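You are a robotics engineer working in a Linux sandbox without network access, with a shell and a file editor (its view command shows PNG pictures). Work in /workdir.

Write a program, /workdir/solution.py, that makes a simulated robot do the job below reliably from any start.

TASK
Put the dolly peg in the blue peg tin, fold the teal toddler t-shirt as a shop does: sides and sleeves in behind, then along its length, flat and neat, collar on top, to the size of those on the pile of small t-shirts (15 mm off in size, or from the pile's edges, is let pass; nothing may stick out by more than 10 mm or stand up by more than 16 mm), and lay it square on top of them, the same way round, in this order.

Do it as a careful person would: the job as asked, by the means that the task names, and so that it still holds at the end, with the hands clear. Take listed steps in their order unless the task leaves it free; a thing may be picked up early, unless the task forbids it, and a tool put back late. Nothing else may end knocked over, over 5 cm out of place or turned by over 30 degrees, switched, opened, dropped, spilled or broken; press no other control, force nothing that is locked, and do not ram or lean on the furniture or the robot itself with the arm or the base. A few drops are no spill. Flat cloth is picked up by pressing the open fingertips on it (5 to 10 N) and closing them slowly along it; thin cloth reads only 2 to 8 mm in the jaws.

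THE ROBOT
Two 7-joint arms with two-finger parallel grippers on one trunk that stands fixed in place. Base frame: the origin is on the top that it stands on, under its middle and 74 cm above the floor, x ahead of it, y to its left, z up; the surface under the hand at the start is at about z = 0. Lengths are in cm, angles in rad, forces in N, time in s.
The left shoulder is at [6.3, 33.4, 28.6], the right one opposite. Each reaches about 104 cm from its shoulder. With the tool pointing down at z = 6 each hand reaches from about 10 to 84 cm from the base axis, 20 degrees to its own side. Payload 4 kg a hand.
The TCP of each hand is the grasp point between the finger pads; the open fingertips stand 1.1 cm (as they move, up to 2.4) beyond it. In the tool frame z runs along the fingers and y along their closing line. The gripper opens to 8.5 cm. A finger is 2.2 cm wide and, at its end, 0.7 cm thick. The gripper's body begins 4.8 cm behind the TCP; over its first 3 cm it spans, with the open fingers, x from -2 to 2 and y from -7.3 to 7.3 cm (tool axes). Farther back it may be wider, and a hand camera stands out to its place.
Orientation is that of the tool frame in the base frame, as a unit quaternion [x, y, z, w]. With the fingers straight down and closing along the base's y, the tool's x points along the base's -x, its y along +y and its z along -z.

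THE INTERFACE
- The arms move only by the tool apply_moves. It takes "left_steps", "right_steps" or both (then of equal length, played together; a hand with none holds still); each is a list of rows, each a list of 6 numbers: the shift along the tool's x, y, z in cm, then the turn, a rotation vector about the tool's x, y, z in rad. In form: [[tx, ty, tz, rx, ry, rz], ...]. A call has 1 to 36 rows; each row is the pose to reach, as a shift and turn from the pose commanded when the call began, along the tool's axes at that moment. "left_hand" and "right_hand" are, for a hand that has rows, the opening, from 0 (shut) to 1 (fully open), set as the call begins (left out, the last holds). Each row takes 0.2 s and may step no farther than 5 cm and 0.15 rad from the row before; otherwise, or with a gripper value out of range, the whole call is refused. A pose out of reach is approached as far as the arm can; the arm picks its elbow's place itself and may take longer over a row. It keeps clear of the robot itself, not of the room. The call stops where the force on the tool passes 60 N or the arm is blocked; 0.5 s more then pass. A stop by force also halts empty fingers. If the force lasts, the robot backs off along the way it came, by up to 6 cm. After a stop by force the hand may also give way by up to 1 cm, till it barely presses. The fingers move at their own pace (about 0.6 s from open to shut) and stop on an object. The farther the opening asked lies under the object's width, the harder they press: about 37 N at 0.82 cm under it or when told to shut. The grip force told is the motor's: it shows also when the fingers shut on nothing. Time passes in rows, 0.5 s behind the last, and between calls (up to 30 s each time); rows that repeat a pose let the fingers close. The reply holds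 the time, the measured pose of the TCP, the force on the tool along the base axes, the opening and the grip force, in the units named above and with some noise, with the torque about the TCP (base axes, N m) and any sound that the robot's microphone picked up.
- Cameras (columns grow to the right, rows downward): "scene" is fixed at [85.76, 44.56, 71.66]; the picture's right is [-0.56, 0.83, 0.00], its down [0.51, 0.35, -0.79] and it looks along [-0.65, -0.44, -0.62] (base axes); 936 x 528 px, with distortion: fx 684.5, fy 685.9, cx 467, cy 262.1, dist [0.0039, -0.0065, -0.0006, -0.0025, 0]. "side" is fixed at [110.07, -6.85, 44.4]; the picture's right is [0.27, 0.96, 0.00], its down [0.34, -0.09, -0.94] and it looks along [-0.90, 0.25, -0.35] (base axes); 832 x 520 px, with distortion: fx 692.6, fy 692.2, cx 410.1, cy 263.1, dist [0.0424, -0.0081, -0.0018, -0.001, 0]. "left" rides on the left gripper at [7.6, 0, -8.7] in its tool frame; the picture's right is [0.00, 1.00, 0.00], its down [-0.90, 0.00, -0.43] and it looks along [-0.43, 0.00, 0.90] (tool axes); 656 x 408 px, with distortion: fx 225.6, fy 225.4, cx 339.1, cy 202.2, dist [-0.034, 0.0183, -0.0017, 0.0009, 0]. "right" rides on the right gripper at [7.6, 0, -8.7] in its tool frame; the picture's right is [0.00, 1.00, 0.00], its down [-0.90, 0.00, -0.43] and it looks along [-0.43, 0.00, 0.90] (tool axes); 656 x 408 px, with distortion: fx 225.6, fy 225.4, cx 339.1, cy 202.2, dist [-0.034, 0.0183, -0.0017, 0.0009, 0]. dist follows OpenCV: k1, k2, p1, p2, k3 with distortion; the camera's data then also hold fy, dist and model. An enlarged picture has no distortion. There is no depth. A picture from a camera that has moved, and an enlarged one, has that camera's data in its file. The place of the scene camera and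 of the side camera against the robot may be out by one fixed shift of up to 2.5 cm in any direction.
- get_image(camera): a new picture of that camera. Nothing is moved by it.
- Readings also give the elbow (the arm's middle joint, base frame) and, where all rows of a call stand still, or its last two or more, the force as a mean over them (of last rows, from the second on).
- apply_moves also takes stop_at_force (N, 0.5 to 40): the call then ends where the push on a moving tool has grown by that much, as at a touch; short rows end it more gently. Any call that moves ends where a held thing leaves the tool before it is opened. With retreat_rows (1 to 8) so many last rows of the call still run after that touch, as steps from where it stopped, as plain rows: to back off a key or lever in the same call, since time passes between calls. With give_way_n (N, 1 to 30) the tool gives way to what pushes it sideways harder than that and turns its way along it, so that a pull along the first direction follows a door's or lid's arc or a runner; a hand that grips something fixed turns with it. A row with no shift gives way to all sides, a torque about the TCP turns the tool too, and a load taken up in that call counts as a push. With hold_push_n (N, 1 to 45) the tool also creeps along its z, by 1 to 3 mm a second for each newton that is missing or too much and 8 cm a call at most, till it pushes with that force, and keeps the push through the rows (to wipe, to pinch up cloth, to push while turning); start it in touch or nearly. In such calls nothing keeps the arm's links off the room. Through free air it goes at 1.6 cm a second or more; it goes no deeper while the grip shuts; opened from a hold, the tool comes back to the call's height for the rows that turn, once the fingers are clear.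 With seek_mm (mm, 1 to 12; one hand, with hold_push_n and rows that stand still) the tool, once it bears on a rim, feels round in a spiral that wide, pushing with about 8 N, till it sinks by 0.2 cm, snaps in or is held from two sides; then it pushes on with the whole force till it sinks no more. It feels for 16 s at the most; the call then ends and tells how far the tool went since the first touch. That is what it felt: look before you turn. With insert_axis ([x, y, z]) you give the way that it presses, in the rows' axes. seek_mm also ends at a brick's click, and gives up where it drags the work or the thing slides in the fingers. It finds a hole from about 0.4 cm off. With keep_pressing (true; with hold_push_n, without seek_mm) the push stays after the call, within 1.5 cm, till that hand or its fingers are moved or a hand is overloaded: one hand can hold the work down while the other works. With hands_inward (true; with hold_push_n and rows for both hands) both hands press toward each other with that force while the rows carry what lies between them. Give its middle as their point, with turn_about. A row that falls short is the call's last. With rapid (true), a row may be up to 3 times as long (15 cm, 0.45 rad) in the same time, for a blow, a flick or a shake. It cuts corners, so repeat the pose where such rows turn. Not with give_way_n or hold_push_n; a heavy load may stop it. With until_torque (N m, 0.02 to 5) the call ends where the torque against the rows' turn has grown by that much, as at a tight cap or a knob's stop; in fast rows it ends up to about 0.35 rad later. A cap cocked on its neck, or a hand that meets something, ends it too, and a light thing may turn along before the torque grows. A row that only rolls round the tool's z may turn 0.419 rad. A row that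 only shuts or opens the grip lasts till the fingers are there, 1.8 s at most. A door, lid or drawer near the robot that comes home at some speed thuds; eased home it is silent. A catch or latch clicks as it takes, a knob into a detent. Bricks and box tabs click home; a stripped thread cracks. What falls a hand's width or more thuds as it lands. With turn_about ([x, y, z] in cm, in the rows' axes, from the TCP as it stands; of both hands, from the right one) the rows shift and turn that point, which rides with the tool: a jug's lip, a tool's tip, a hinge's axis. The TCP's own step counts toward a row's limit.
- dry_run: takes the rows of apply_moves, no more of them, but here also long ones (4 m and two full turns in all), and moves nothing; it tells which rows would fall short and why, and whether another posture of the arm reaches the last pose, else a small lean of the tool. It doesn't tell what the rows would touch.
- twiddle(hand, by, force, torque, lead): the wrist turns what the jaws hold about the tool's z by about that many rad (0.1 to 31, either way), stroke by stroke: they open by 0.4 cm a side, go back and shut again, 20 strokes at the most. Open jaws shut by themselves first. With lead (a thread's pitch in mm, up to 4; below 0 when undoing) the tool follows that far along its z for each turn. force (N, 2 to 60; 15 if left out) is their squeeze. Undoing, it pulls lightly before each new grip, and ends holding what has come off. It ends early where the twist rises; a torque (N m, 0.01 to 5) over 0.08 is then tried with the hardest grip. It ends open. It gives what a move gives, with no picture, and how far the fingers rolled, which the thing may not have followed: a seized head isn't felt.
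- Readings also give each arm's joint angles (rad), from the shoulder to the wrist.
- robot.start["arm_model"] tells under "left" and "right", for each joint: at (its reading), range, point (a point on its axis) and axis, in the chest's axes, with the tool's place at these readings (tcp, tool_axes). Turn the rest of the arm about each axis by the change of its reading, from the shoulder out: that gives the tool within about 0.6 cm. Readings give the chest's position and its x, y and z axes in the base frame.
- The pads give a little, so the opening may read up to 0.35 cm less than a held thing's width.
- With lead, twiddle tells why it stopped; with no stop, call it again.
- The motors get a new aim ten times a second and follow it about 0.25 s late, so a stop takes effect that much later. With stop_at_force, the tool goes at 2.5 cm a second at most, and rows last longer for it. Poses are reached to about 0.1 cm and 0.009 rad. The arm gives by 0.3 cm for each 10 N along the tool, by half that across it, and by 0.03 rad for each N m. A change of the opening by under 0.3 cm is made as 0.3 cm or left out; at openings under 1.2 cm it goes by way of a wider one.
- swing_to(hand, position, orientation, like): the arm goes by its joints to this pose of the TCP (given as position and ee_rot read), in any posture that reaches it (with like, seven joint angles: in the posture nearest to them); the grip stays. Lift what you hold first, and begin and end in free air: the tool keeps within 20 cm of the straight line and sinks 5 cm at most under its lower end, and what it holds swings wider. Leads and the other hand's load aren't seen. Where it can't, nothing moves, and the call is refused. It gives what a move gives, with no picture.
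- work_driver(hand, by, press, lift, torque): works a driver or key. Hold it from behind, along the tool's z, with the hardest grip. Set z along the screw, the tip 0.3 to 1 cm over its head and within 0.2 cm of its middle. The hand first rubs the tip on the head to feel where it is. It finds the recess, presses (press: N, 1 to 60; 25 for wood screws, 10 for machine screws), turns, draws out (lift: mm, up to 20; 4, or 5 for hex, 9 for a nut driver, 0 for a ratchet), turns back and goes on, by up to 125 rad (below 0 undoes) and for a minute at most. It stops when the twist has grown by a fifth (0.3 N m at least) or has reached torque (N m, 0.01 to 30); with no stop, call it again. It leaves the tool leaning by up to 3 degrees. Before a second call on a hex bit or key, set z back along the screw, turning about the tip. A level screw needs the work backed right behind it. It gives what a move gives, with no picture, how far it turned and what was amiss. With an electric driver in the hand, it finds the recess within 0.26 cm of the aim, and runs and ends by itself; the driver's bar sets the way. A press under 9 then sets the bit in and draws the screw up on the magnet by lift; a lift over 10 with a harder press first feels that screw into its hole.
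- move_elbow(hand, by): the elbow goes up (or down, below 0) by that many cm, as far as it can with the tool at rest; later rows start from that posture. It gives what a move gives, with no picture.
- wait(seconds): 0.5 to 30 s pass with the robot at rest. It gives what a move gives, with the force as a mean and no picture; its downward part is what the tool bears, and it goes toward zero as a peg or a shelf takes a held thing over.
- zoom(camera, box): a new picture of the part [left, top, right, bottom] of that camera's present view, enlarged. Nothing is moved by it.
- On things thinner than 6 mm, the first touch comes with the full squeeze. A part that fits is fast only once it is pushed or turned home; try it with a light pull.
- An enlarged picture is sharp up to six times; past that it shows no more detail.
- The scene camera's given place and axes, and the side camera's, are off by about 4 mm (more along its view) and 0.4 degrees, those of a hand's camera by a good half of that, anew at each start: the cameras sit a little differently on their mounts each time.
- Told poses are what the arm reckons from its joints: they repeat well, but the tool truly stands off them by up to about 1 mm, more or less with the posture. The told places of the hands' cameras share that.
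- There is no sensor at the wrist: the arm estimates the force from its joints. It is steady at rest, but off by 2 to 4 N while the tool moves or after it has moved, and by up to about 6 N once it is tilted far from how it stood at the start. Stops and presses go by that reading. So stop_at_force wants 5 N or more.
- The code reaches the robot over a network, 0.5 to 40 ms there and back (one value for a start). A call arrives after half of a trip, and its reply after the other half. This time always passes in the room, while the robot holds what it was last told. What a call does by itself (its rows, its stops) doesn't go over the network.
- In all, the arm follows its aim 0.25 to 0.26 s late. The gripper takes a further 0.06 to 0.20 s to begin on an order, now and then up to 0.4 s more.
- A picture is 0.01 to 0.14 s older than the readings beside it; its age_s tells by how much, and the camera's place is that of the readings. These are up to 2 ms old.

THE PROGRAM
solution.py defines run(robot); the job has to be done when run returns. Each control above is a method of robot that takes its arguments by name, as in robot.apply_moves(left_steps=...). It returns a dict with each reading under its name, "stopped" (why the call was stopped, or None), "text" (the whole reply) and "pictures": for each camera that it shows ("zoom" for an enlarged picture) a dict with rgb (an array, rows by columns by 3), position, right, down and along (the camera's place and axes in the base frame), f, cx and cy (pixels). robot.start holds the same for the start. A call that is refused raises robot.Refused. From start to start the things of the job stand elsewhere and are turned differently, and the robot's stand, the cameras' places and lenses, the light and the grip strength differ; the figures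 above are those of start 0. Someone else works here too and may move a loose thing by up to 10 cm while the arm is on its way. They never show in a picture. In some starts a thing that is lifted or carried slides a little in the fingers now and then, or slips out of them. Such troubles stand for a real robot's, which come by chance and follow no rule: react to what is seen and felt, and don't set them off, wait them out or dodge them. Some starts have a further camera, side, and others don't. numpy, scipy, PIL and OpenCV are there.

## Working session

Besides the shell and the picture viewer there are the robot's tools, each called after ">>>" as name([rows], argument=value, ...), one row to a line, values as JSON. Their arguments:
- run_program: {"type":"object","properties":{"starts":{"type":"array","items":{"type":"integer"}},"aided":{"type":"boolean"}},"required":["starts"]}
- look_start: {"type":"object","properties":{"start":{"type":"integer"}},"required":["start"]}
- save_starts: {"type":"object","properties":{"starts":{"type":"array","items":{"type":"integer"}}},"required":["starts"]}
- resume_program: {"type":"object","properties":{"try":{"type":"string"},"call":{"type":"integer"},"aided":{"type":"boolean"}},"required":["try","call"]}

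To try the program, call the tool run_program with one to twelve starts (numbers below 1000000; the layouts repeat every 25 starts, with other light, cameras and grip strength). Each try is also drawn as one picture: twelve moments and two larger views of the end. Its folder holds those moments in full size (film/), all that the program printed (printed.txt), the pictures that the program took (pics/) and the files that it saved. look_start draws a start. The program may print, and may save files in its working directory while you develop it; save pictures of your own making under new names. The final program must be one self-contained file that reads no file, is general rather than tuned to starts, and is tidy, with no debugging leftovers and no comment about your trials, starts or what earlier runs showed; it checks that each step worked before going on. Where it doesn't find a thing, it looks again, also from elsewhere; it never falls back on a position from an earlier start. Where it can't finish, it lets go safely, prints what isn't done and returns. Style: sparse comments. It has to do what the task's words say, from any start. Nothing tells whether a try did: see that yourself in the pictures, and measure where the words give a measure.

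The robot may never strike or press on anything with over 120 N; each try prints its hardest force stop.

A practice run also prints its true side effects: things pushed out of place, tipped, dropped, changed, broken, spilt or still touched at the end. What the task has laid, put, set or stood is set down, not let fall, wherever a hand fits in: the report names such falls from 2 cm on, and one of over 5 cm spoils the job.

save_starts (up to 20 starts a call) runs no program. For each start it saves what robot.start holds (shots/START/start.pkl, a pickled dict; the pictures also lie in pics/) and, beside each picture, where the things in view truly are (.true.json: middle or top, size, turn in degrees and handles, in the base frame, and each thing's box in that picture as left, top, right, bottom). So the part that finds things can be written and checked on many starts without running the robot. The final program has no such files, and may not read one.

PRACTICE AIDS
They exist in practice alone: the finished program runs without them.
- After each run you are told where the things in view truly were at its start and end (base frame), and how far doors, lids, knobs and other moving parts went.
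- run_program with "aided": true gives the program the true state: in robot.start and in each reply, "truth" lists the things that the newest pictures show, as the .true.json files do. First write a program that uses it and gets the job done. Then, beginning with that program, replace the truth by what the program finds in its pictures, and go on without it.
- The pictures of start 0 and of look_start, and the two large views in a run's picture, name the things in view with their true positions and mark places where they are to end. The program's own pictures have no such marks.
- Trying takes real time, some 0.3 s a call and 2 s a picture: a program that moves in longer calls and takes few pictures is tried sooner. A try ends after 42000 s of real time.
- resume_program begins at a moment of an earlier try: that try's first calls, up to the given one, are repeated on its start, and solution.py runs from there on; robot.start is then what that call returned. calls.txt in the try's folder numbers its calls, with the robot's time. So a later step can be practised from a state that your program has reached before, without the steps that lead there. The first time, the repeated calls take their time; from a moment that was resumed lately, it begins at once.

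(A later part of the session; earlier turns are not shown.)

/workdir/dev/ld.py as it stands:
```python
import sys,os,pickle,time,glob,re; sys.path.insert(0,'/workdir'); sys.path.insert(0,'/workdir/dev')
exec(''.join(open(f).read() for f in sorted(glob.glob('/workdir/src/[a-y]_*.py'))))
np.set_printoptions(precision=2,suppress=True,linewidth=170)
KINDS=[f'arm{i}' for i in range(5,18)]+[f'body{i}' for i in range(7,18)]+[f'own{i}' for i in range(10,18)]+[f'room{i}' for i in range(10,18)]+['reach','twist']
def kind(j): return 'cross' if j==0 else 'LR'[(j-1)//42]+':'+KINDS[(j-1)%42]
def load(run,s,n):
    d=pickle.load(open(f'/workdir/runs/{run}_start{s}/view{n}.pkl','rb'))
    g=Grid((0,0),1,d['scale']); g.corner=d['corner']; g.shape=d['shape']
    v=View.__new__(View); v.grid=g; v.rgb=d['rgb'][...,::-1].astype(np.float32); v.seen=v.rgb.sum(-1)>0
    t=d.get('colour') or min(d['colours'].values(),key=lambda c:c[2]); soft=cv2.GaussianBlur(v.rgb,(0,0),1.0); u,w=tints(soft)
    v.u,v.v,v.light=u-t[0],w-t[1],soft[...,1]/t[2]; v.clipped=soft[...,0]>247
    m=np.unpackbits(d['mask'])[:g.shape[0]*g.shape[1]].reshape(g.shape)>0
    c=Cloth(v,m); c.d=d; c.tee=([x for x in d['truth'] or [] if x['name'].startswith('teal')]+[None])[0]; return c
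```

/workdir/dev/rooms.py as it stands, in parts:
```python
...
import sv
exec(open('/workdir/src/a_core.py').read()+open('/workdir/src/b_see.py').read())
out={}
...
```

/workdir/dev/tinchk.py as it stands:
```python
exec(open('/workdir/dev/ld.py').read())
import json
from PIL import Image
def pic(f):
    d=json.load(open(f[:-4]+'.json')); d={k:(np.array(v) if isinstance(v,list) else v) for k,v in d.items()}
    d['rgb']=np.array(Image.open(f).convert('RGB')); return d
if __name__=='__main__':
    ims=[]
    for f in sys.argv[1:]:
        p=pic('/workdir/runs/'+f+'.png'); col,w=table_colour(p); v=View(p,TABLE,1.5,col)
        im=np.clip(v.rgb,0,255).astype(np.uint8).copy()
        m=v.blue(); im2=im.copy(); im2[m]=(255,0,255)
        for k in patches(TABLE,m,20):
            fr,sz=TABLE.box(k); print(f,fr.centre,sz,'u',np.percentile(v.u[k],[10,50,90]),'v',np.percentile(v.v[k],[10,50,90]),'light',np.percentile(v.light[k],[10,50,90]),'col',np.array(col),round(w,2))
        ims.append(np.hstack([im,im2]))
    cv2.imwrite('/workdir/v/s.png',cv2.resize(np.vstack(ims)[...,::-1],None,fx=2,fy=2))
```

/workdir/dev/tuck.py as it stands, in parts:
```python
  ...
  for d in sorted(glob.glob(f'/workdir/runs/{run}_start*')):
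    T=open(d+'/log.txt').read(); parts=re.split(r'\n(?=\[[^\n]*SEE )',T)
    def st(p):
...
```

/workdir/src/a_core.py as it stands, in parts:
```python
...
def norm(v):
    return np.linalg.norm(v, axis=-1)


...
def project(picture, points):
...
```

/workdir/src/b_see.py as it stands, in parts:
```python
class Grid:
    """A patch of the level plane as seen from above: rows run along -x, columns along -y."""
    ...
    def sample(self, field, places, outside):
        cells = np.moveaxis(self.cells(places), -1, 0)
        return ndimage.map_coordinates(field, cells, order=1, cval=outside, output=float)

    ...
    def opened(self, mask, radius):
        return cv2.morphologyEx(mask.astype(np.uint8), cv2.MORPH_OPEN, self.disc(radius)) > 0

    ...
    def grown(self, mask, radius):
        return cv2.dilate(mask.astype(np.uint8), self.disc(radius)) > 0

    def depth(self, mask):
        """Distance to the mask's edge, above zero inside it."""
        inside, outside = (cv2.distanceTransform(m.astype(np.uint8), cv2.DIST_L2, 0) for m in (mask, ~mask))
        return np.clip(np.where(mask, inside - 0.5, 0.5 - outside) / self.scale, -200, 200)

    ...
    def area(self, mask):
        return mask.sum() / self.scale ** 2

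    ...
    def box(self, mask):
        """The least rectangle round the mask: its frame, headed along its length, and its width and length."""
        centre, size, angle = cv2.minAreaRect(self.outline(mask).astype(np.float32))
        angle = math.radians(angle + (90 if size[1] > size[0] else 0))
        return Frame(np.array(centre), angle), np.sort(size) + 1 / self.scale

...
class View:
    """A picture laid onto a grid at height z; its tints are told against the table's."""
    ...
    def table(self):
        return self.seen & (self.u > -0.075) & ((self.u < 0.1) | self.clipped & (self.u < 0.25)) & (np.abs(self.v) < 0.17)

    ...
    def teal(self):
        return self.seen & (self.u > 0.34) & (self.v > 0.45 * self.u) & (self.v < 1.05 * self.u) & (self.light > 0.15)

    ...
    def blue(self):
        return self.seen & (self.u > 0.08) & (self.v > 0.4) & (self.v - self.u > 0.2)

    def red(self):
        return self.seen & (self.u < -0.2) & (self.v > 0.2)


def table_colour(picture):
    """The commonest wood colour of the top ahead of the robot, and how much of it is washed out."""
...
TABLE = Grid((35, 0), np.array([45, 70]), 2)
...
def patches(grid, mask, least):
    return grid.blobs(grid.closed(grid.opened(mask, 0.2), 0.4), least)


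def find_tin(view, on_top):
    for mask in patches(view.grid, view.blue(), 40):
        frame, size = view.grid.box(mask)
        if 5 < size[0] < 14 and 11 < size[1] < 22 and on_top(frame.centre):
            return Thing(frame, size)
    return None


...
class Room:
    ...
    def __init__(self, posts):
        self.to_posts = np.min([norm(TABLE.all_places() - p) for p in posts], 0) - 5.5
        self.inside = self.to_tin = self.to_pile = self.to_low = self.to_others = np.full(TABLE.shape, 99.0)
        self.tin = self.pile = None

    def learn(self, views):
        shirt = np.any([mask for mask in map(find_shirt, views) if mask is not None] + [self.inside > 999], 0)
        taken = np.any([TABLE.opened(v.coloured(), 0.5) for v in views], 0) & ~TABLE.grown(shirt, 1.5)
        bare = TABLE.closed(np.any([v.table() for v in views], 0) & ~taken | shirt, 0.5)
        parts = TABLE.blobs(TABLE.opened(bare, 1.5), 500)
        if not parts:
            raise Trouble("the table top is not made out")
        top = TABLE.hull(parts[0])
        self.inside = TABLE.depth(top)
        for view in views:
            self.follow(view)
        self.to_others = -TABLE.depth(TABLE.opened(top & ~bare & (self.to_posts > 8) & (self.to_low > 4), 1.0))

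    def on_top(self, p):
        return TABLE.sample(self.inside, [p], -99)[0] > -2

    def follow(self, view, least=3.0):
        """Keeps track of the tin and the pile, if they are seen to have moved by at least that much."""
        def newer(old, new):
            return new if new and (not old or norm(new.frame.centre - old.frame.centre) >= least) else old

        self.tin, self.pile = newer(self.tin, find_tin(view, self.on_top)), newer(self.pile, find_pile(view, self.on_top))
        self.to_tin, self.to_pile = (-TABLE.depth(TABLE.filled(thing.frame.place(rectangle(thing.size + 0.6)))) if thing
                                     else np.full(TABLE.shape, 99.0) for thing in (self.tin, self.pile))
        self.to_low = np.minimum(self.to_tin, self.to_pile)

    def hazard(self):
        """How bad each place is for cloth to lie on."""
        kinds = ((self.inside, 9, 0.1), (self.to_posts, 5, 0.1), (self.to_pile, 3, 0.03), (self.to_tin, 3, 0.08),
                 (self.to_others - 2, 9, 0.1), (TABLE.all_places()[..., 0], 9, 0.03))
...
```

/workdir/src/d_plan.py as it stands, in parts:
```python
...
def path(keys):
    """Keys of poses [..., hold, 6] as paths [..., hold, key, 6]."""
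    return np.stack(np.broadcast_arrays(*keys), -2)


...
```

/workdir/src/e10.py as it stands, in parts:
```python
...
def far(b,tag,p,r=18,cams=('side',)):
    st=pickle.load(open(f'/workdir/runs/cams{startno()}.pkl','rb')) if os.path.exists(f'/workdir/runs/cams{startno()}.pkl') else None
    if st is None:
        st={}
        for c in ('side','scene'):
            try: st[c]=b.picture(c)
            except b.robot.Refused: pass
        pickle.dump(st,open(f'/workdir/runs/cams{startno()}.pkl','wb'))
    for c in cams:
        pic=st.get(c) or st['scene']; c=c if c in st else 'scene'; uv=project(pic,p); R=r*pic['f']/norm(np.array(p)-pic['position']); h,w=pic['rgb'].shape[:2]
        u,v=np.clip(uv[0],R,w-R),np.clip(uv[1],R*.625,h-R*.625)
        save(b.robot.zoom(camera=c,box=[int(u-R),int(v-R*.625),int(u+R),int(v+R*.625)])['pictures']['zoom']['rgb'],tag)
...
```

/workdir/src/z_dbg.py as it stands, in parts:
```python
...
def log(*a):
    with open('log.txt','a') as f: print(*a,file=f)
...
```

View /workdir/v/s.png

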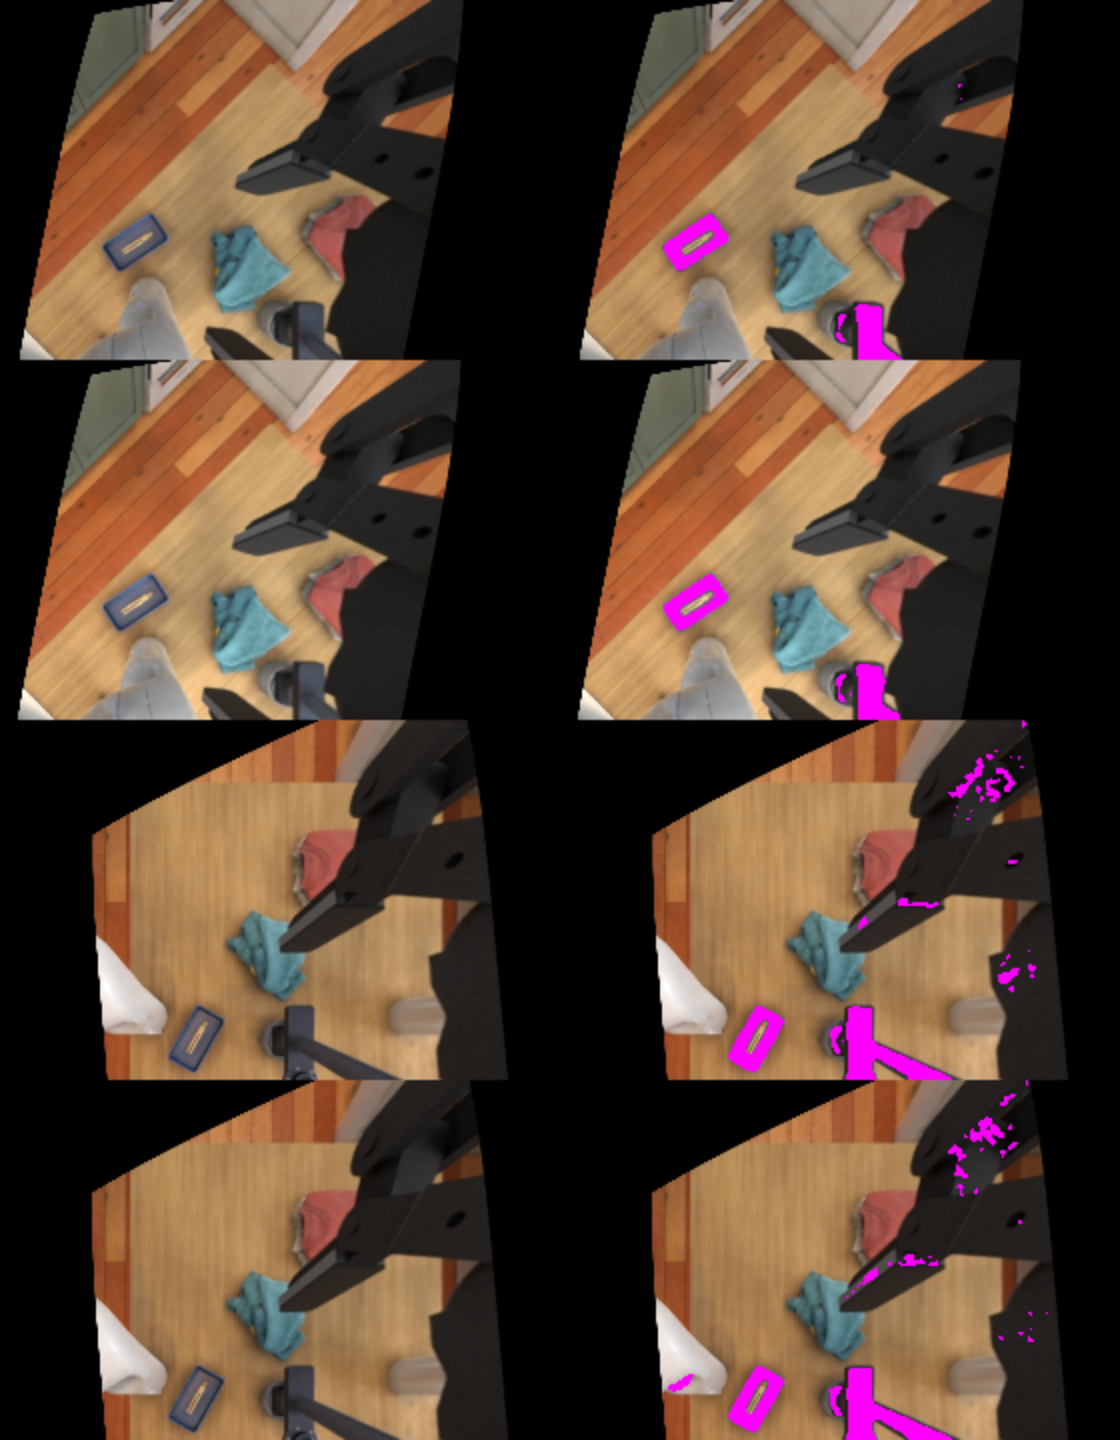

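```bash
cd /workdir && cat > dev/tinstat.py <<'E'
exec(open('/workdir/dev/tinchk.py').read().split("if __name__")[0])
rows=[]
for d in sorted(glob.glob('/workdir/runs/03[3-6]_start*')):
    if not os.path.exists(d+'/log.txt'): continue
    L=open(d+'/log.txt').read()
    P=[tuple(map(float,m)) for m in re.findall(r"^tin .* true \[([-\d.]+), ([-\d.]+)",L,re.M)]+[tuple(map(float,m)) for m in re.findall(r"'peg': \(\[([-\d.]+), ([-\d.]+)",L)]+[tuple(map(float,m)) for m in re.findall(r"blue peg tin', 'centre': \[([-\d.]+), ([-\d.]+)",L)]
    if not P: continue
    P=np.array(P); cols={}
    fs=sorted(glob.glob(d+'/pics/*_left.png')+glob.glob(d+'/pics/*_right.png'))[2:]
    for n,f in enumerate(fs[:14]):
        p=pic(f); cam=f.split('_')[-1]
        if cam not in cols: cols[cam]=table_colour(p)
        col,w=cols[cam]
        if w>0.3: continue
        v=View(p,TABLE,3.2,col)
        for k in patches(TABLE,v.blue(),40):
            fr,sz=TABLE.box(k)
            if not(5<sz[0]<14 and 11<sz[1]<22): continue
            ring=TABLE.grown(k,2.5)&~TABLE.grown(k,1.0)
            rows.append((norm(P-fr.centre).min()<5,TABLE.area(k)/sz.prod(),np.percentile(v.v[k],90),np.percentile(v.v[k],90)+col[1],np.percentile((v.v-v.u)[k],90),(v.table()|v.teal()|v.red())[ring].mean(),norm(fr.centre),*sz,f[14:]))
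pickle.dump(rows,open('/tmp/tinrows.pkl','wb'))
for t in (True,False):
    A=np.array([r[1:-1] for r in rows if r[0]==t]); print(t,len(A)); print(np.percentile(A,[0,1,5,50,95,99,100],axis=0))
E
time python3 dev/tinstat.py
```

```text
True 290
[[ 0.53  0.61  0.17  0.27  0.51 17.48  5.03 11.48]
 [ 0.53  0.63  0.19  0.28  0.54 21.    5.87 11.67]
 [ 0.62  0.64  0.22  0.29  0.6  40.89  8.   14.72]
 [ 0.89  0.74  0.32  0.32  0.98 55.55  8.82 15.65]
 [ 0.93  0.84  0.43  0.36  1.   65.27 10.43 16.68]
 [ 0.98  0.87  0.48  0.39  1.   66.86 11.48 17.49]
 [ 0.98  0.87  0.53  0.4   1.   66.97 12.91 18.3 ]]
False 151
[[ 0.41  0.41 -0.11  0.2   0.    1.59  5.16 11.11]
 [ 0.45  0.42 -0.1   0.2   0.    1.64  5.38 11.2 ]
 [ 0.56  0.44 -0.02  0.21  0.06  2.51  5.5  11.5 ]
 [ 0.72  0.54  0.09  0.28  0.39  5.09  6.37 13.46]
 [ 0.85  0.57  0.22  0.31  0.84 75.64  9.47 18.08]
 [ 0.89  0.86  0.43  0.33  0.89 87.59 10.78 20.62]
 [ 0.94  0.86  0.45  0.34  0.92 88.95 11.99 21.52]]
real	0m6.675s
user	0m6.445s
sys	0m0.220s
```

```bash
cd /workdir && python3 -c "
import pickle,numpy as np
R=pickle.load(open('/tmp/tinrows.pkl','rb'))
for r in R:
    if (not r[0] and r[2]>0.555) or (r[0] and (r[2]<0.64 or r[1]<0.7)): print(r[0],np.round(r[1:-1],2),r[-1])
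"
```

```text
False [ 0.78  0.56  0.2   0.27  0.51  4.9   6.66 13.25] 035_start475/pics/006_right.png
True [ 0.65  0.79  0.37  0.31  0.59 48.89  7.46 11.78] 035_start475/pics/025_left.png
True [ 0.69  0.68  0.25  0.34  0.94 44.75  8.67 15.4 ] 035_start475/pics/031_left.png
True [ 0.7   0.68  0.23  0.35  0.94 50.87  8.69 15.63] 035_start476/pics/030_left.png
True [ 0.7   0.78  0.44  0.3   0.51 53.44  7.   12.  ] 035_start478/pics/024_left.png
True [ 0.9   0.63  0.29  0.28  1.   50.88  8.44 15.38] 035_start478/pics/038_left.png
True [ 0.9   0.63  0.29  0.29  1.   50.87  8.45 15.39] 035_start478/pics/053_left.png
True [ 0.91  0.64  0.29  0.32  0.97 52.88  8.55 15.48] 035_start478/pics/079_left.png
True [ 0.64  0.82  0.44  0.32  0.66 56.58 11.37 14.82] 035_start479/pics/006_right.png
True [ 0.7   0.79  0.45  0.29  0.54 56.7  10.46 15.84] 035_start479/pics/024_left.png
True [ 0.62  0.68  0.34  0.37  0.89 57.24  8.58 15.79] 035_start479/pics/030_left.png
True [ 0.9   0.62  0.29  0.29  0.98 57.3   8.39 15.45] 035_start479/pics/038_left.png
True [ 0.89  0.63  0.29  0.29  0.98 57.31  8.48 15.54] 035_start479/pics/052_left.png
False [ 0.69  0.56  0.14  0.27  0.49  5.66  6.59 13.28] 035_start480/pics/006_right.png
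False [ 0.78  0.56  0.14  0.26  0.53  4.04  8.   12.5 ] 035_start480/pics/018_right.png
False [ 0.74  0.56  0.14  0.27  0.81  2.5   8.31 16.05] 035_start480/pics/049_right.png
True [ 0.9   0.63  0.19  0.29  0.93 46.14  8.58 15.41] 035_start480/pics/058_left.png
True [ 0.69  0.69  0.31  0.36  0.95 44.54  8.57 15.45] 035_start482/pics/031_left.png
True [ 0.9   0.61  0.22  0.34  0.98 40.88  8.4  15.34] 035_start482/pics/079_right.png
True [ 0.68  0.67  0.29  0.32  0.83 49.78  8.28 15.  ] 035_start485/pics/030_right.png
True [ 0.93  0.64  0.25  0.29  1.   49.78  8.28 15.  ] 035_start485/pics/039_left.png
True [ 0.89  0.63  0.25  0.31  1.   42.72  8.68 15.34] 035_start485/pics/078_left.png
False [ 0.68  0.57  0.07  0.29  0.43  4.13  9.06 13.54] 035_start486/pics/006_right.png
False [ 0.55  0.59  0.09  0.28  0.15 10.64  9.5  14.5 ] 035_start486/pics/043_right.png
False [ 0.8   0.56  0.14  0.27  0.51  4.96  6.52 13.21] 035_start491/pics/005_left.png
False [ 0.74  0.56  0.13  0.28  0.46  5.27  6.61 13.25] 035_start491/pics/006_right.png
True [ 0.64  0.69  0.27  0.37  0.75 53.72  8.72 15.52] 035_start491/pics/031_left.png
False [ 0.68  0.56  0.13  0.27  0.81  3.15  9.44 17.76] 035_start491/pics/049_right.png
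True [ 0.9   0.63  0.22  0.29  0.97 53.72  8.55 15.41] 035_start491/pics/054_left.png
True [ 0.53  0.8   0.38  0.34  0.58 52.05 11.69 15.32] 035_start491/pics/075_left.png
True [ 0.9   0.63  0.23  0.32  1.   41.54  8.28 15.  ] 035_start492/pics/079_right.png
False [ 0.72  0.57  0.13  0.29  0.49  4.99  6.35 14.01] 035_start495/pics/006_right.png
False [ 0.75  0.56  0.12  0.29  0.92  2.55  8.   15.  ] 035_start495/pics/049_right.png
True [ 0.89  0.61  0.17  0.33  1.   21.    8.5  15.63] 035_start495/pics/079_right.png
True [ 0.56  0.75  0.38  0.32  0.6  59.78  6.54 12.42] 035_start497/pics/024_right.png
True [ 0.69  0.69  0.32  0.33  0.94 56.41  8.5  15.  ] 035_start497/pics/030_right.png
True [ 0.6   0.7   0.33  0.33  0.61 54.17  6.02 15.27] 035_start497/pics/043_right.png
True [ 0.64  0.77  0.36  0.3   0.7  55.51  9.1  15.09] 035_start497/pics/048_left.png
True [ 0.53  0.73  0.32  0.31  0.6  55.01  9.   13.  ] 035_start497/pics/084_left.png
False [ 0.72  0.86  0.45  0.31  0.7  59.76  8.77 14.22] 036_start502/pics/022_right.png
False [ 0.74  0.86  0.45  0.31  0.69 59.62  8.56 13.65] 036_start502/pics/054_right.png
True [ 0.65  0.81  0.42  0.31  0.65 56.48  8.75 17.12] 036_start509/pics/005_left.png
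False [ 0.75  0.56  0.22  0.29  0.51  5.07  6.23 13.18] 036_start509/pics/006_right.png
True [ 0.6   0.76  0.42  0.3   0.71 56.95  8.49 15.37] 036_start509/pics/030_right.png
False [ 0.85  0.56  0.23  0.28  0.87  2.55  7.   15.  ] 036_start509/pics/049_right.png
False [ 0.86  0.57  0.23  0.29  0.41  3.58  6.5  13.  ] 036_start509/pics/066_right.png
False [ 0.78  0.56  0.18  0.3   0.4   3.25  8.   13.5 ] 036_start509/pics/083_left.png
True [ 0.65  0.74  0.36  0.31  0.71 55.65  8.81 12.5 ] 036_start509/pics/099_left.png
False [ 0.81  0.56  0.18  0.29  0.51  3.26  7.5  13.5 ] 036_start509/pics/116_left.png
True [ 0.59  0.8   0.34  0.33  0.52 65.33  8.33 11.68] 036_start512/pics/013_right.png
True [ 0.53  0.8   0.34  0.33  0.51 65.2   9.   11.9 ] 036_start512/pics/036_right.png
False [ 0.74  0.56  0.04  0.3   0.33  4.55  7.49 13.47] 036_start518/pics/005_left.png
False [ 0.74  0.56  0.03  0.31  0.36  5.63  6.18 12.75] 036_start518/pics/006_right.png
False [ 0.71  0.84  0.32  0.34  0.59 58.12  6.9  16.12] 036_start518/pics/013_left.png
True [ 0.61  0.78  0.26  0.36  0.61 64.03  9.49 15.63] 036_start518/pics/022_right.png
False [ 0.7   0.56  0.04  0.31  0.31  4.28  8.61 13.47] 036_start518/pics/027_left.png
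False [ 0.71  0.56  0.03  0.3   0.35  5.65  6.16 12.76] 036_start518/pics/028_right.png
False [ 0.75  0.84  0.32  0.34  0.59 58.49  7.06 16.12] 036_start518/pics/035_left.png
True [ 0.6   0.78  0.25  0.35  0.61 64.    9.49 14.97] 036_start518/pics/048_right.png
False [ 0.71  0.56  0.04  0.3   0.35  4.36  7.43 13.9 ] 036_start518/pics/053_left.png
True [ 0.63  0.81  0.33  0.32  0.58 55.5   7.56 17.47] 036_start521/pics/005_left.png
True [ 0.68  0.7   0.25  0.3   0.88 58.97  8.73 15.54] 036_start521/pics/030_right.png
False [ 0.82  0.56  0.08  0.3   0.84  2.51  7.5  15.  ] 036_start521/pics/047_left.png
True [ 0.62  0.73  0.24  0.33  0.59 56.6   6.26 15.75] 036_start521/pics/066_left.png
True [ 0.62  0.73  0.24  0.32  0.59 56.47  6.16 15.7 ] 036_start521/pics/084_left.png
True [ 0.63  0.72  0.24  0.32  0.6  56.43  5.91 15.75] 036_start521/pics/102_left.png
True [ 0.55  0.77  0.41  0.32  0.66 57.83  8.62 12.11] 036_start522/pics/024_right.png
True [ 0.69  0.72  0.36  0.34  0.94 56.41  8.5  16.  ] 036_start522/pics/030_right.png
True [ 0.6   0.72  0.36  0.34  0.61 54.42  6.55 15.27] 036_start522/pics/043_right.png
False [ 0.82  0.56  0.2   0.28  0.61  3.58  7.5  13.  ] 036_start522/pics/048_right.png
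True [ 0.53  0.73  0.39  0.3   0.58 52.67  7.22 12.17] 036_start522/pics/084_left.png
False [ 0.68  0.56  0.11  0.31  0.34  5.22  6.41 14.17] 036_start524/pics/006_right.png
False [ 0.68  0.56  0.08  0.32  0.39  5.82  7.11 14.65] 036_start524/pics/042_left.png
False [ 0.74  0.86  0.4   0.32  0.68 59.75  9.41 13.22] 036_start527/pics/022_right.png
False [ 0.73  0.86  0.4   0.31  0.69 59.8   9.12 13.89] 036_start527/pics/054_right.png
True [ 0.64  0.8   0.3   0.32  0.64 56.01  8.72 16.63] 036_start534/pics/005_left.png
False [ 0.69  0.56  0.05  0.29  0.5   5.09  6.14 13.23] 036_start534/pics/005_left.png
True [ 0.64  0.76  0.26  0.32  0.69 57.22  8.7  15.58] 036_start534/pics/030_right.png
False [ 0.72  0.56  0.05  0.28  0.61  1.6   9.5  12.  ] 036_start534/pics/044_left.png
False [ 0.81  0.56  0.06  0.29  0.9   2.26  7.5  15.5 ] 036_start534/pics/049_right.png
False [ 0.83  0.56  0.06  0.29  0.36  3.4   6.   13.5 ] 036_start534/pics/067_right.png
True [ 0.66  0.76  0.25  0.31  0.69 55.29  9.   12.33] 036_start534/pics/084_left.png
False [ 0.78  0.56  0.05  0.28  0.34  3.95  5.5  12.5 ] 036_start534/pics/084_left.png
False [ 0.85  0.56  0.06  0.29  0.36  3.34  6.5  13.5 ] 036_start534/pics/105_right.png
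True [ 0.67  0.76  0.35  0.32  0.65 65.96  9.67 15.03] 036_start537/pics/042_right.png
True [ 0.65  0.77  0.33  0.34  0.63 63.91  9.22 15.03] 036_start543/pics/031_right.png
True [ 0.63  0.76  0.32  0.34  0.62 63.84  9.3  15.27] 036_start543/pics/067_right.png
True [ 0.63  0.78  0.29  0.31  0.58 55.71  7.23 17.46] 036_start546/pics/005_left.png
False [ 0.76  0.56  0.07  0.28  0.48  5.29  6.11 13.45] 036_start546/pics/005_left.png
False [ 0.72  0.56  0.08  0.29  0.48  5.19  6.37 13.43] 036_start546/pics/006_right.png
True [ 0.68  0.71  0.23  0.31  0.89 58.86  8.66 15.39] 036_start546/pics/030_right.png
False [ 0.59  0.56  0.07  0.29  0.56  5.55  9.49 15.39] 036_start546/pics/044_left.png
False [ 0.82  0.57  0.08  0.29  0.86  2.51  7.5  15.  ] 036_start546/pics/048_left.png
True [ 0.62  0.72  0.23  0.31  0.57 56.16  5.53 15.73] 036_start546/pics/067_left.png
False [ 0.64  0.57  0.09  0.28  0.47  3.26  7.5  13.5 ] 036_start546/pics/103_right.png
False [ 0.69  0.57  0.09  0.28  0.64  2.8   8.   14.5 ] 036_start546/pics/106_right.png
```

```bash
cd /workdir && cat > dev/tinstat.py <<'E'
exec(open('/workdir/dev/tinchk.py').read().split("if __name__")[0])
M={'weak':lambda v:v.seen&(v.u>0.08)&(v.v>0.4)&(v.v-v.u>0.2),
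 'old':lambda v:v.seen&(v.u>0.25)&(v.v>0.57)&(v.v>1.2*v.u),
 'mix':lambda v:v.seen&(v.u>0.08)&(v.v>1.2*v.u)&((v.v>0.55)|(v.v>0.42)&(v.v-v.u>0.25)),
 'mix2':lambda v:v.seen&(v.u>0.08)&(v.v>1.2*v.u)&(2*v.v-v.u>0.72),
 'mix3':lambda v:v.seen&(v.u>0.08)&(v.v>1.2*v.u)&(2*v.v-v.u>0.76),
}
R={k:[] for k in M}
for d in sorted(glob.glob('/workdir/runs/03[3-6]_start*')):
    if not os.path.exists(d+'/log.txt'): continue
    L=open(d+'/log.txt').read()
    P=[tuple(map(float,m)) for m in re.findall(r"^tin .* true \[([-\d.]+), ([-\d.]+)",L,re.M)]+[tuple(map(float,m)) for m in re.findall(r"'peg': \(\[([-\d.]+), ([-\d.]+)",L)]+[tuple(map(float,m)) for m in re.findall(r"blue peg tin', 'centre': \[([-\d.]+), ([-\d.]+)",L)]
    if not P: continue
    P=np.unique(np.array(P),axis=0); cols={}
    fs=sorted(glob.glob(d+'/pics/*_left.png')+glob.glob(d+'/pics/*_right.png')+glob.glob(d+'/pics/*_zoom.png'))
    fs=[f for f in fs if not os.path.basename(f).startswith('000')]
    for n,f in enumerate(fs[:26]):
        p=pic(f); c=f.split('_')[-1]; z=c=='zoom.png'
        if not z: cam=c
        if cam not in cols: cols[cam]=table_colour(p)
        col,w=cols[cam]
        if w>0.3: continue
        g=TABLE
        if z:
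            aim=(p['position']-p['along']/p['along'][2]*(p['position'][2]-3.2))[:2]
            uv=np.nan_to_num(project(p,np.c_[P,np.full(len(P),3.2)]),nan=1e4); e=norm(uv/np.array(p['rgb'].shape[1::-1])-.5)
            if e.min()>0.12: continue
            g=Grid(P[e.argmin()],18,8)
        v=View(p,g,3.2,col)
        for name,fn in M.items():
            r=None
            for k in patches(g,fn(v),40):
                fr,sz=g.box(k)
                if 5<sz[0]<14 and 11<sz[1]<22 and np.percentile(v.v[k],90)>0.59: r=(norm(P-fr.centre).min(),*sz,g.area(k)/sz.prod()); break
            R[name].append((z,r,f[14:]))
for name,rows in R.items():
    for z in (True,False):
        A=np.array([r[1] for r in rows if r[0]==z and r[1]]); print(name,'zoom' if z else 'wide',len(A),'of',sum(r[0]==z for r in rows),'err>3:',(A[:,0]>3).sum(),'err>3&fill>.8',((A[:,0]>3)&(A[:,3]>.8)).sum(),'fill>.8',(A[:,3]>.8).sum(),np.percentile(A,[0,50,100],axis=0).round(2).tolist())
    print([r[2] for r in rows if r[0] and not r[1]][:5])
E
time python3 dev/tinstat.py
```

```text
weak zoom 85 of 86 err>3: 0 err>3&fill>.8 0 fill>.8 85 [[0.02, 8.1, 14.98, 0.94], [0.2, 8.28, 15.29, 0.96], [0.6, 8.54, 15.52, 0.98]]
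weak wide 371 of 430 err>3: 21 err>3&fill>.8 0 fill>.8 284 [[0.01, 5.03, 11.33, 0.51], [0.39, 8.85, 15.64, 0.89], [6.07, 12.91, 18.57, 0.98]]
['035_start492/pics/103_zoom.png']
old zoom 85 of 86 err>3: 0 err>3&fill>.8 0 fill>.8 85 [[0.02, 7.88, 14.77, 0.96], [0.2, 8.08, 15.08, 0.96], [0.58, 8.33, 15.31, 0.99]]
old wide 347 of 430 err>3: 13 err>3&fill>.8 0 fill>.8 245 [[0.03, 5.15, 11.09, 0.41], [0.38, 8.16, 14.9, 0.88], [5.98, 12.22, 17.74, 0.97]]
['035_start492/pics/103_zoom.png']
mix zoom 85 of 86 err>3: 0 err>3&fill>.8 0 fill>.8 85 [[0.02, 8.08, 14.97, 0.96], [0.19, 8.26, 15.27, 0.96], [0.59, 8.49, 15.5, 0.98]]
mix wide 366 of 430 err>3: 16 err>3&fill>.8 0 fill>.8 281 [[0.01, 5.03, 11.09, 0.46], [0.41, 8.73, 15.51, 0.88], [6.12, 12.83, 18.49, 0.98]]
['035_start492/pics/103_zoom.png']
mix2 zoom 85 of 86 err>3: 0 err>3&fill>.8 0 fill>.8 85 [[0.01, 8.05, 14.96, 0.96], [0.19, 8.24, 15.24, 0.96], [0.6, 8.49, 15.48, 0.98]]
mix2 wide 365 of 430 err>3: 18 err>3&fill>.8 0 fill>.8 284 [[0.03, 5.19, 11.01, 0.48], [0.39, 8.64, 15.45, 0.88], [6.03, 12.57, 18.49, 0.97]]
['035_start492/pics/103_zoom.png']
mix3 zoom 85 of 86 err>3: 0 err>3&fill>.8 0 fill>.8 85 [[0.01, 8.0, 14.9, 0.96], [0.18, 8.2, 15.21, 0.96], [0.59, 8.46, 15.45, 0.98]]
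mix3 wide 359 of 430 err>3: 12 err>3&fill>.8 0 fill>.8 284 [[0.02, 5.19, 11.41, 0.45], [0.38, 8.55, 15.31, 0.88], [5.97, 12.67, 18.3, 0.97]]
['035_start492/pics/103_zoom.png']
real	0m15.501s
user	0m14.811s
sys	0m0.572s
```

```bash
cd /workdir && mkdir -p old4 && cp src/* old4/ && python3 - <<'E'
import re
p='/workdir/src/b_see.py'; s=open(p).read()
s=s.replace("""        return self.seen & (self.u > 0.08) & (self.v > 0.4) & (self.v - self.u > 0.2)""","""        return self.seen & (self.u > 0.08) & (self.v > 1.2 * self.u) & (2 * self.v - self.u > 0.76)""")
s=s.replace("""        if 5 < size[0] < 14 and 11 < size[1] < 22 and on_top(frame.centre):""","""        if 5 < size[0] < 14 and 11 < size[1] < 22 and np.percentile(view.v[mask], 90) > 0.59 and on_top(frame.centre):""")
s=s.replace("""        self.tin = self.pile = None

""","""        self.tin = self.pile = None
        self.others = np.zeros(TABLE.shape, bool)

""")
s=s.replace("""        self.inside = TABLE.depth(top)
        for view in views:
            self.follow(view)
        self.to_others = -TABLE.depth(TABLE.opened(top & ~bare & (self.to_posts > 8) & (self.to_low > 4), 1.0))

    def on_top(self, p):
        return TABLE.sample(self.inside, [p], -99)[0] > -2
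""","""        self.inside, self.others = TABLE.depth(top), top & ~bare & (self.to_posts > 8)
        for view in views:
            self.follow(view)

    def on_top(self, p):
        return TABLE.sample(np.minimum(self.inside + 2, self.to_posts - 2), [p], -99)[0] > 0
""")
s=s.replace("""        \"\"\"Keeps track of the tin and the pile, if they are seen to have moved by at least that much.\"\"\"
        def newer(old, new):
            return new if new and (not old or norm(new.frame.centre - old.frame.centre) >= least) else old
""","""        \"\"\"Keeps track of the tin and the pile, if they are seen whole and have moved by at least that much.\"\"\"
        def newer(old, new):
            if not (old and new and least):
                return new or old
            return new if norm(new.frame.centre - old.frame.centre) >= least and norm(np.sort(new.size) - np.sort(old.size)) < 1.8 else old
""")
s=s.replace("""        self.to_low = np.minimum(self.to_tin, self.to_pile)

    def hazard""","""        self.to_low = np.minimum(self.to_tin, self.to_pile)
        self.others &= self.to_low > 4
        self.to_others = -TABLE.depth(TABLE.opened(self.others, 1.0))

    def hazard""")
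open(p,'w').write(s)
E
cat dev/mockall.sh; sed -n 1,200p dev/mock.py
```

```text
cd /workdir; export OMP_NUM_THREADS=1 OPENBLAS_NUM_THREADS=1
python3 dev/mock.py x ${1:-0,1,2,3,4,5,6,7,8,9,10,11} $3 $4 > /tmp/ma.txt 2>&1 &
python3 dev/mock.py x ${2:-12,13,14,15,16,17,19,20,21,22,23,24} $3 $4 > /tmp/mb.txt 2>&1; wait
import sys,os,pickle,time; sys.path.insert(0,'/workdir'); sys.path.insert(0,'/workdir/dev')
import numpy as np,cv2,math,glob
from scipy.spatial.transform import Rotation as Rot
exec(''.join(open(f).read() for f in sorted(glob.glob('/workdir/src/[a-y]_*.py'))))
ROOMS=pickle.load(open('/workdir/dev/rooms.pkl','rb'))
def log(*a):
    if 'reach' in a[0] or ' tin' in a[0]: print(*a)
def show(*a): pass
def tru(b): return {}
def fm(a,n=1): return np.round(a,n).tolist()
def keep(*a): pass
def relief(p,grid,levels):
    h=np.full(grid.shape,6.0); M=relief.M; M.nrel=getattr(M,'nrel',0)+1
    if M.nrel==1: h[np.abs(M.pile.local(grid.all_places())[...,0])>6]=7.5
    return h
TEAL=(115,170,175)
KINDS=[f'arm{i}' for i in range(5,18)]+[f'body{i}' for i in range(7,18)]+[f'own{i}' for i in range(10,18)]+[f'room{i}' for i in range(10,18)]+['near','far','wrist','out','twist','lean']
def kind(j): return 'cross' if j==0 else 'LR'[(j-1)//46]+':'+KINDS[(j-1)%46]
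def layers(frame,crease):
    p=dense(PATTERN,0.5); b=crease.beyond(p)[:,None]; n=along(crease.angle); on=p-b*n
    out=[]
    for m,q in ((b[:,0]<0,p),(b[:,0]>0,crease.mirrored(p))):
        if m.any():
            k=int(np.argmax(m&~np.roll(m,1))); out.append(frame.place(np.roll(q,-k,0)[np.roll(m,-k)]))
    return out
class Mock:
    class Refused(Exception): pass
    def __init__(s,n):
        s.start=pickle.load(open(f'/workdir/shots/{n}/start.pkl','rb')); s.room=ROOMS[n]; T=s.room['truth']
        s.st=dict(s.start); s.st['text']=''; s.st['stopped']=None; s.ncall=0; s.worst=0; s.worker=None
        F=lambda t,a=0:Frame(xy(T[t]['centre']),math.radians(T[t]['yaw']+a))
        s.tin,s.pile,s.peg=F('blue peg tin'),F('folded red t-shirt',90),F('dolly peg'); s.cloth=[s.room['heap']]; s.cz=0.5; s.print=None; s.pegz=1; s.q={}
        s.pegheld=None; s.tinheld=None; s.tinpath=[]
        if "notin" in sys.argv: s.tin=Frame(np.array([200.,0]),0)
    def rep(s,**k): s.ncall+=1; return dict(s.st,**k)
    def setp(s,h,p,r,q7=None):
        s.st[h+'_position']=[float(v) for v in p]; s.st[h+'_ee_rot']=list(r.as_quat())
        if q7 is not None: s.st[h+'_joint angles']=[0]*6+[q7]
        b=s.worker.bot; keep=b.last; b.last=s.st; q=b.measured(h); b.last=keep
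        s.st[h+'_joint angles']=[0]*6+[SIGN[h]*float(b.arm[h].twist(q))]; s.q[h]=q
    def swing_to(s,hand,position,orientation,like):
        if s.st['time']>25: print('   SWING',hand,np.round(position))
        s.setp(hand,np.array(position),Rot.from_quat(orientation),like[6]); s.st['time']+=6; return s.rep()
    def apply_moves(s,**k):
        hs=[h for h in SIDES if h+'_steps' in k]; n=len(k[hs[0]+'_steps']); assert 1<=n<=36 and all(len(k[h+'_steps'])==n for h in hs)
        assert all(h in hs for h in SIDES if h+'_hand' in k)
        base={h:(np.array(s.st[h+'_position']),Rot.from_quat(s.st[h+'_ee_rot'])) for h in hs}
        for h in hs:
            if h+'_hand' in k:
                w=k[h+'_hand']*8.5; s.st[h+'_width']=max(.3,w)
                if w>1 and s.tinheld and s.tinheld[0]==h: s.tinheld=None; print('   tin at',s.tin.centre.round(1),round(s.tin.angle,2))
                if w==0 and 1.7<s.q[h][2]<2.4 and norm(s.q[h][:2]-s.tin.centre)<9:
                    g=Frame(s.q[h][:2],s.q[h][3]); s.tinheld=(h,g.local(s.tin.centre),s.tin.angle-g.angle); print('   tin gripped at',s.tin.local(g.centre).round(1))
                if abs(w-0.9)<.01: s.st[h+'_width']=1.3; s.pegheld=h; print('   peg off',(s.peg.local(s.q[h][:2])).round(2))
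                elif s.pegheld==h: s.pegheld=None; s.peg=Frame(s.q[h][:2],s.q[h][3]); print('   peg in tin at',s.tin.local(s.peg.centre).round(1),round(wrap(s.peg.angle-s.tin.angle),2))
        P=[]
        for i in range(n):
            for h in hs:
                r=np.array(k[h+'_steps'][i]); prev=np.array(k[h+'_steps'][i-1]) if i else np.zeros(6)
                a=(Rot.from_rotvec(prev[3:]).inv()*Rot.from_rotvec(r[3:])).magnitude()
                assert np.linalg.norm(r[:3]-prev[:3])<=5 and a<=.15,(prev,r,a)
                s.setp(h,base[h][0]+base[h][1].apply(r[:3]),base[h][1]*Rot.from_rotvec(r[3:]))
            P.append([s.q[h] for h in SIDES])
            if s.tinheld:
                h,c,a=s.tinheld; g=Frame(s.q[h][:2],s.q[h][3]); s.peg=s.tin=Frame(g.place(c),g.angle+a); s.tinpath.append((s.tin,s.q[h][2]))
        f=s.worker.planner.faults(np.array(P))
        if f.max()>3 and s.st['time']>0 and not s.tinheld and not (s.worker.room.tin and min(norm(q[:2]-s.tin.centre) for q in P[-1])<9):
            i,j=np.unravel_index(f.argmax(),f.shape); print('   FAULT',round(f.max(),1),kind(j),np.round(P[i],1).tolist())
        s.st['time']=round(s.st['time']+.2*n+.5,2); return s.rep()
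    def dry_run(s,**k): return s.rep(text='every row is in reach')
    def cam(s,h):
        p,r=np.array(s.st[h+'_position']),Rot.from_quat(s.st[h+'_ee_rot'])
        return dict(position=p+r.apply([7.6,0,-8.7]),right=r.apply([0,1,0]),down=r.apply(unit([-.9,0,-.43])),along=r.apply(unit([-.43,0,.9])),f=225.6,cx=339.1,cy=202.2)
    def polys(s):
        yield s.room['top'],0,(200,158,104)
        for o in s.room['others']: yield o,1,(40,40,40)
        yield s.tin.place(rectangle((8,15))),3.2,(60,85,150)
        yield s.pile.place([(-8.6,-9.5),(8.6,-9.5),(8.6,7.5),(4.8,9.5),(-4.8,9.5),(-8.6,7.5)]),3.2,(190,90,80)
        if not s.pegheld:
            if norm(s.peg.centre-s.tin.centre)>4: yield s.peg.place(rectangle((2.6,10.2))),1,(140,110,73)
            yield s.peg.place(rectangle((1.4,9))),1,(235,190,125); yield s.peg.place([(-.17,-4.5),(.17,-4.5),(.17,1),(-.17,1)]),1,(90,70,46)
        for c in s.cloth: yield c,s.cz,TEAL
        if s.print is not None: yield s.print,s.cz,(240,240,235)
    def draw(s,pic):
        im=np.zeros((408,656,3),np.uint8); im[:]=(150,75,40)
        for poly,z,col in s.polys():
            poly=dense(np.asarray(poly),1.0); uv=project(pic,np.c_[poly,np.full(len(poly),z)+(s.worker.room.ground(poly) if z==.5 else 0)]); uv=uv[np.isfinite(uv).all(1)]
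            if len(uv)>2: cv2.fillPoly(im,[np.clip(uv*8,-3e4,3e4).astype(np.int32)],col,cv2.LINE_AA,3)
        pic['rgb']=im; return pic
    def get_image(s,camera): return s.rep(pictures={camera:s.draw(s.cam(camera))})
    def zoom(s,camera,box):
        p=s.cam(camera); k=min(656/(box[2]-box[0]),408/(box[3]-box[1]))
        p.update(f=p['f']*k,cx=328+(p['cx']-(box[0]+box[2])/2)*k,cy=204+(p['cy']-(box[1]+box[3])/2)*k)
        return s.rep(pictures={'zoom':s.draw(p)})
def trial(n,seed=0,peg=True):
    M=Mock(n); relief.M=M; rng=np.random.default_rng(seed); W=Worker(M); M.worker=W; ims=[]; t0=time.time()
    for h in SIDES: M.q[h]=W.bot.cmd[h]
    handle=W.handle; got={}
    def h2(routes,*a):
        r=handle(routes,*a); got['r']=r[0]; return r
    W.handle=h2; pat=W.pat
    def p2(*a):
        ok=pat(*a)
        if not ok: print('  pat: NO ROUTE')
        return ok
    W.pat=p2
    class SW(ShirtWork):
        hung=0
        def moves(self,stage,keys,frames,middle,costs=0.0):
            self.planner.tried.clear(); r=super().moves(stage,keys,frames,middle,costs)
            if not r:
                print(f'  {stage}: NO ROUTE'); self.fails=getattr(self,'fails',0)+1
                for f,p in sorted(self.planner.tried,key=lambda t:t[0].max())[:2]:
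                    i,j=np.unravel_index(f.argmax(),f.shape); print('      best',round(float(f.max()),1),kind(j),'key',i,'of',len(p),np.round(p[i],1).tolist())
                if self.fails>4: raise Trouble('stuck')
            for m in r:
                i=int(np.argmin(np.abs(np.ravel(frames.angle)-m.frame.angle)))
                got[id(m)]=(middle,'' if np.ndim(costs)==0 else f'(ground {self.parts[1][i]-self.parts[2][i]-self.parts[3][i]:.0f} own {self.parts[2][i]:.0f} later {self.parts[3][i]:.0f})',m.cost-(costs[i] if np.ndim(costs) else 0))
            return r
        def make(self,moves,*a):
            ok=super().make(moves,*a); r=got['r']; t=time.time()-got.get('t',t0); 
            if not ok: return ok
            got['t']=time.time(); stage=r.stage; middle,parts,own=got[id(r)]
            f=Frame(r.frame.centre-r.frame.way(middle),self.angle); M.print=None; M.cz=.5; w=self.width/2
            print(f'  {stage:7s} {own:5.1f} {parts} at {f.centre.round()} {math.degrees(f.angle):4.0f} hands {r.hands} pinch lean {norm(r.poses[1,r.hands,4:]).round(2)} max {norm(r.poses[:,r.hands,4:]).max(0).round(2)} end {norm(r.poses[-2,r.hands,4:]).round(2)} {t:.1f}s')
            if stage=='kite': M.cloth=[f.place([(0,1),(8,-24),(7,-35),(0,-44),(-7,-35),(-9,-22)])]
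            if stage in('hung','cuffs'):
                self.hung+=1
                if stage=='hung':
                    k=rng.choice([-1,1]); a,b=CUFF*(k,1),HEM*(-k,1); nrm=unit(left_of(b-a))*rng.choice([-1,1]); cr=Crease(heading(nrm),a@nrm)
                    g=Frame(0,f.angle+math.pi/2-heading(nrm)); M.cloth=layers(Frame(f.centre-g.way((a+b)/2),g.angle),cr)
                else: M.cloth=layers(Frame(f.place([0,-9.7]),f.angle),Crease(math.pi/2,9.7))
            if stage=='open':
                M.cloth=[f.place(PATTERN)]
                if rng.random()<.5: M.print=f.place(rectangle((10,7))+(0,4))
            if stage=='side':
                M.cloth=layers(f,side_crease(-np.sign(middle[0]),w))
            if stage=='strip': M.cloth=[f.place(np.clip(PATTERN,(-w,-99),(w,99)))]
            if stage=='packet':
                g=Frame(f.place([0,38.3/2-19.8]),f.angle); M.cloth=[g.place(np.clip(PATTERN,(-w,19.8-self.length),(w,99)))]; M.cz=1
            if stage=='stacked':
                w,L=self.size*(.5,1); g=Frame(f.place([0,L/2-19.8]),f.angle); M.cloth=[g.place(np.clip(PATTERN,(-w,19.8-L),(w,99)))]; M.cz=5.3; M.print=g.place(rectangle((10,7))+(0,4))
            im=np.zeros(TABLE.shape+(3,),np.uint8)
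            for poly,z,col in M.polys(): im[TABLE.filled(poly)]=col[::-1]
            im[self.room.to_posts<0]=255
            for h,col in zip(r.hands,[[(0,255,255),(255,0,255)][h] for h in r.hands]):
                cv2.polylines(im,[TABLE.cells(r.poses[:,h,:2])[:,::-1].astype(np.int32)],False,col,1)
            im=im[10:,40:240].copy(); cv2.putText(im,f'{n} {stage} {r.cost:.0f}',(2,14),0,.5,(255,255,255),1); ims.append(im)
            if len(ims)>13: raise Trouble('too many')
            return ok
    try:
        shots=W.survey()
        if peg: PegWork(W).run(shots)
        else: M.peg=M.tin; W.locate('tin',find_tin)
        T=TinWork(PegWork(W)); mv=T.move
        def mv2(r):
            M.tinpath=[]; mv(r); im=np.zeros(TABLE.shape+(3,),np.uint8)
            for poly,z,col in M.polys(): im[TABLE.filled(poly)]=col[::-1]
            im[W.room.to_posts<0]=255
            for f,z in M.tinpath[::3]: cv2.polylines(im,[TABLE.cells(f.place(rectangle((8,15))))[:,::-1].astype(np.int32)],True,(0,0,255) if z>3.5 else (0,255,255),1)
            im=im[10:,20:220].copy(); cv2.putText(im,f'{n} tin',(2,14),0,.5,(255,255,255),1); ims.append(im)
        T.move=mv2
        if 'tinonly' in sys.argv:
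            t=time.time(); T.set_aside(); print('   cpu',time.time()-t); M.cloth=[M.pile.place(rectangle((18,20)))]; M.cz=6; T.put_back()
        else: SW(W,T,shots).run()
        res='done'
    except Trouble as e: res=f'TROUBLE {e}'
    print(n,res,'calls',M.ncall,'sim',round(M.st['time']),'cpu',round(time.time()-t0),flush=True)
    return ims
if __name__=='__main__':
    L=[int(a) for a in sys.argv[2].split(',')] if len(sys.argv)>2 and sys.argv[2]!='all' else list(ROOMS)
    for n in L:
        print('layout',n); ims=trial(n,n,'nopeg' not in sys.argv); ims=(ims+[np.zeros((170,200,3),np.uint8)]*10)[:10]
        cv2.imwrite(f'/workdir/v/m{n}.png',np.hstack(ims))
```

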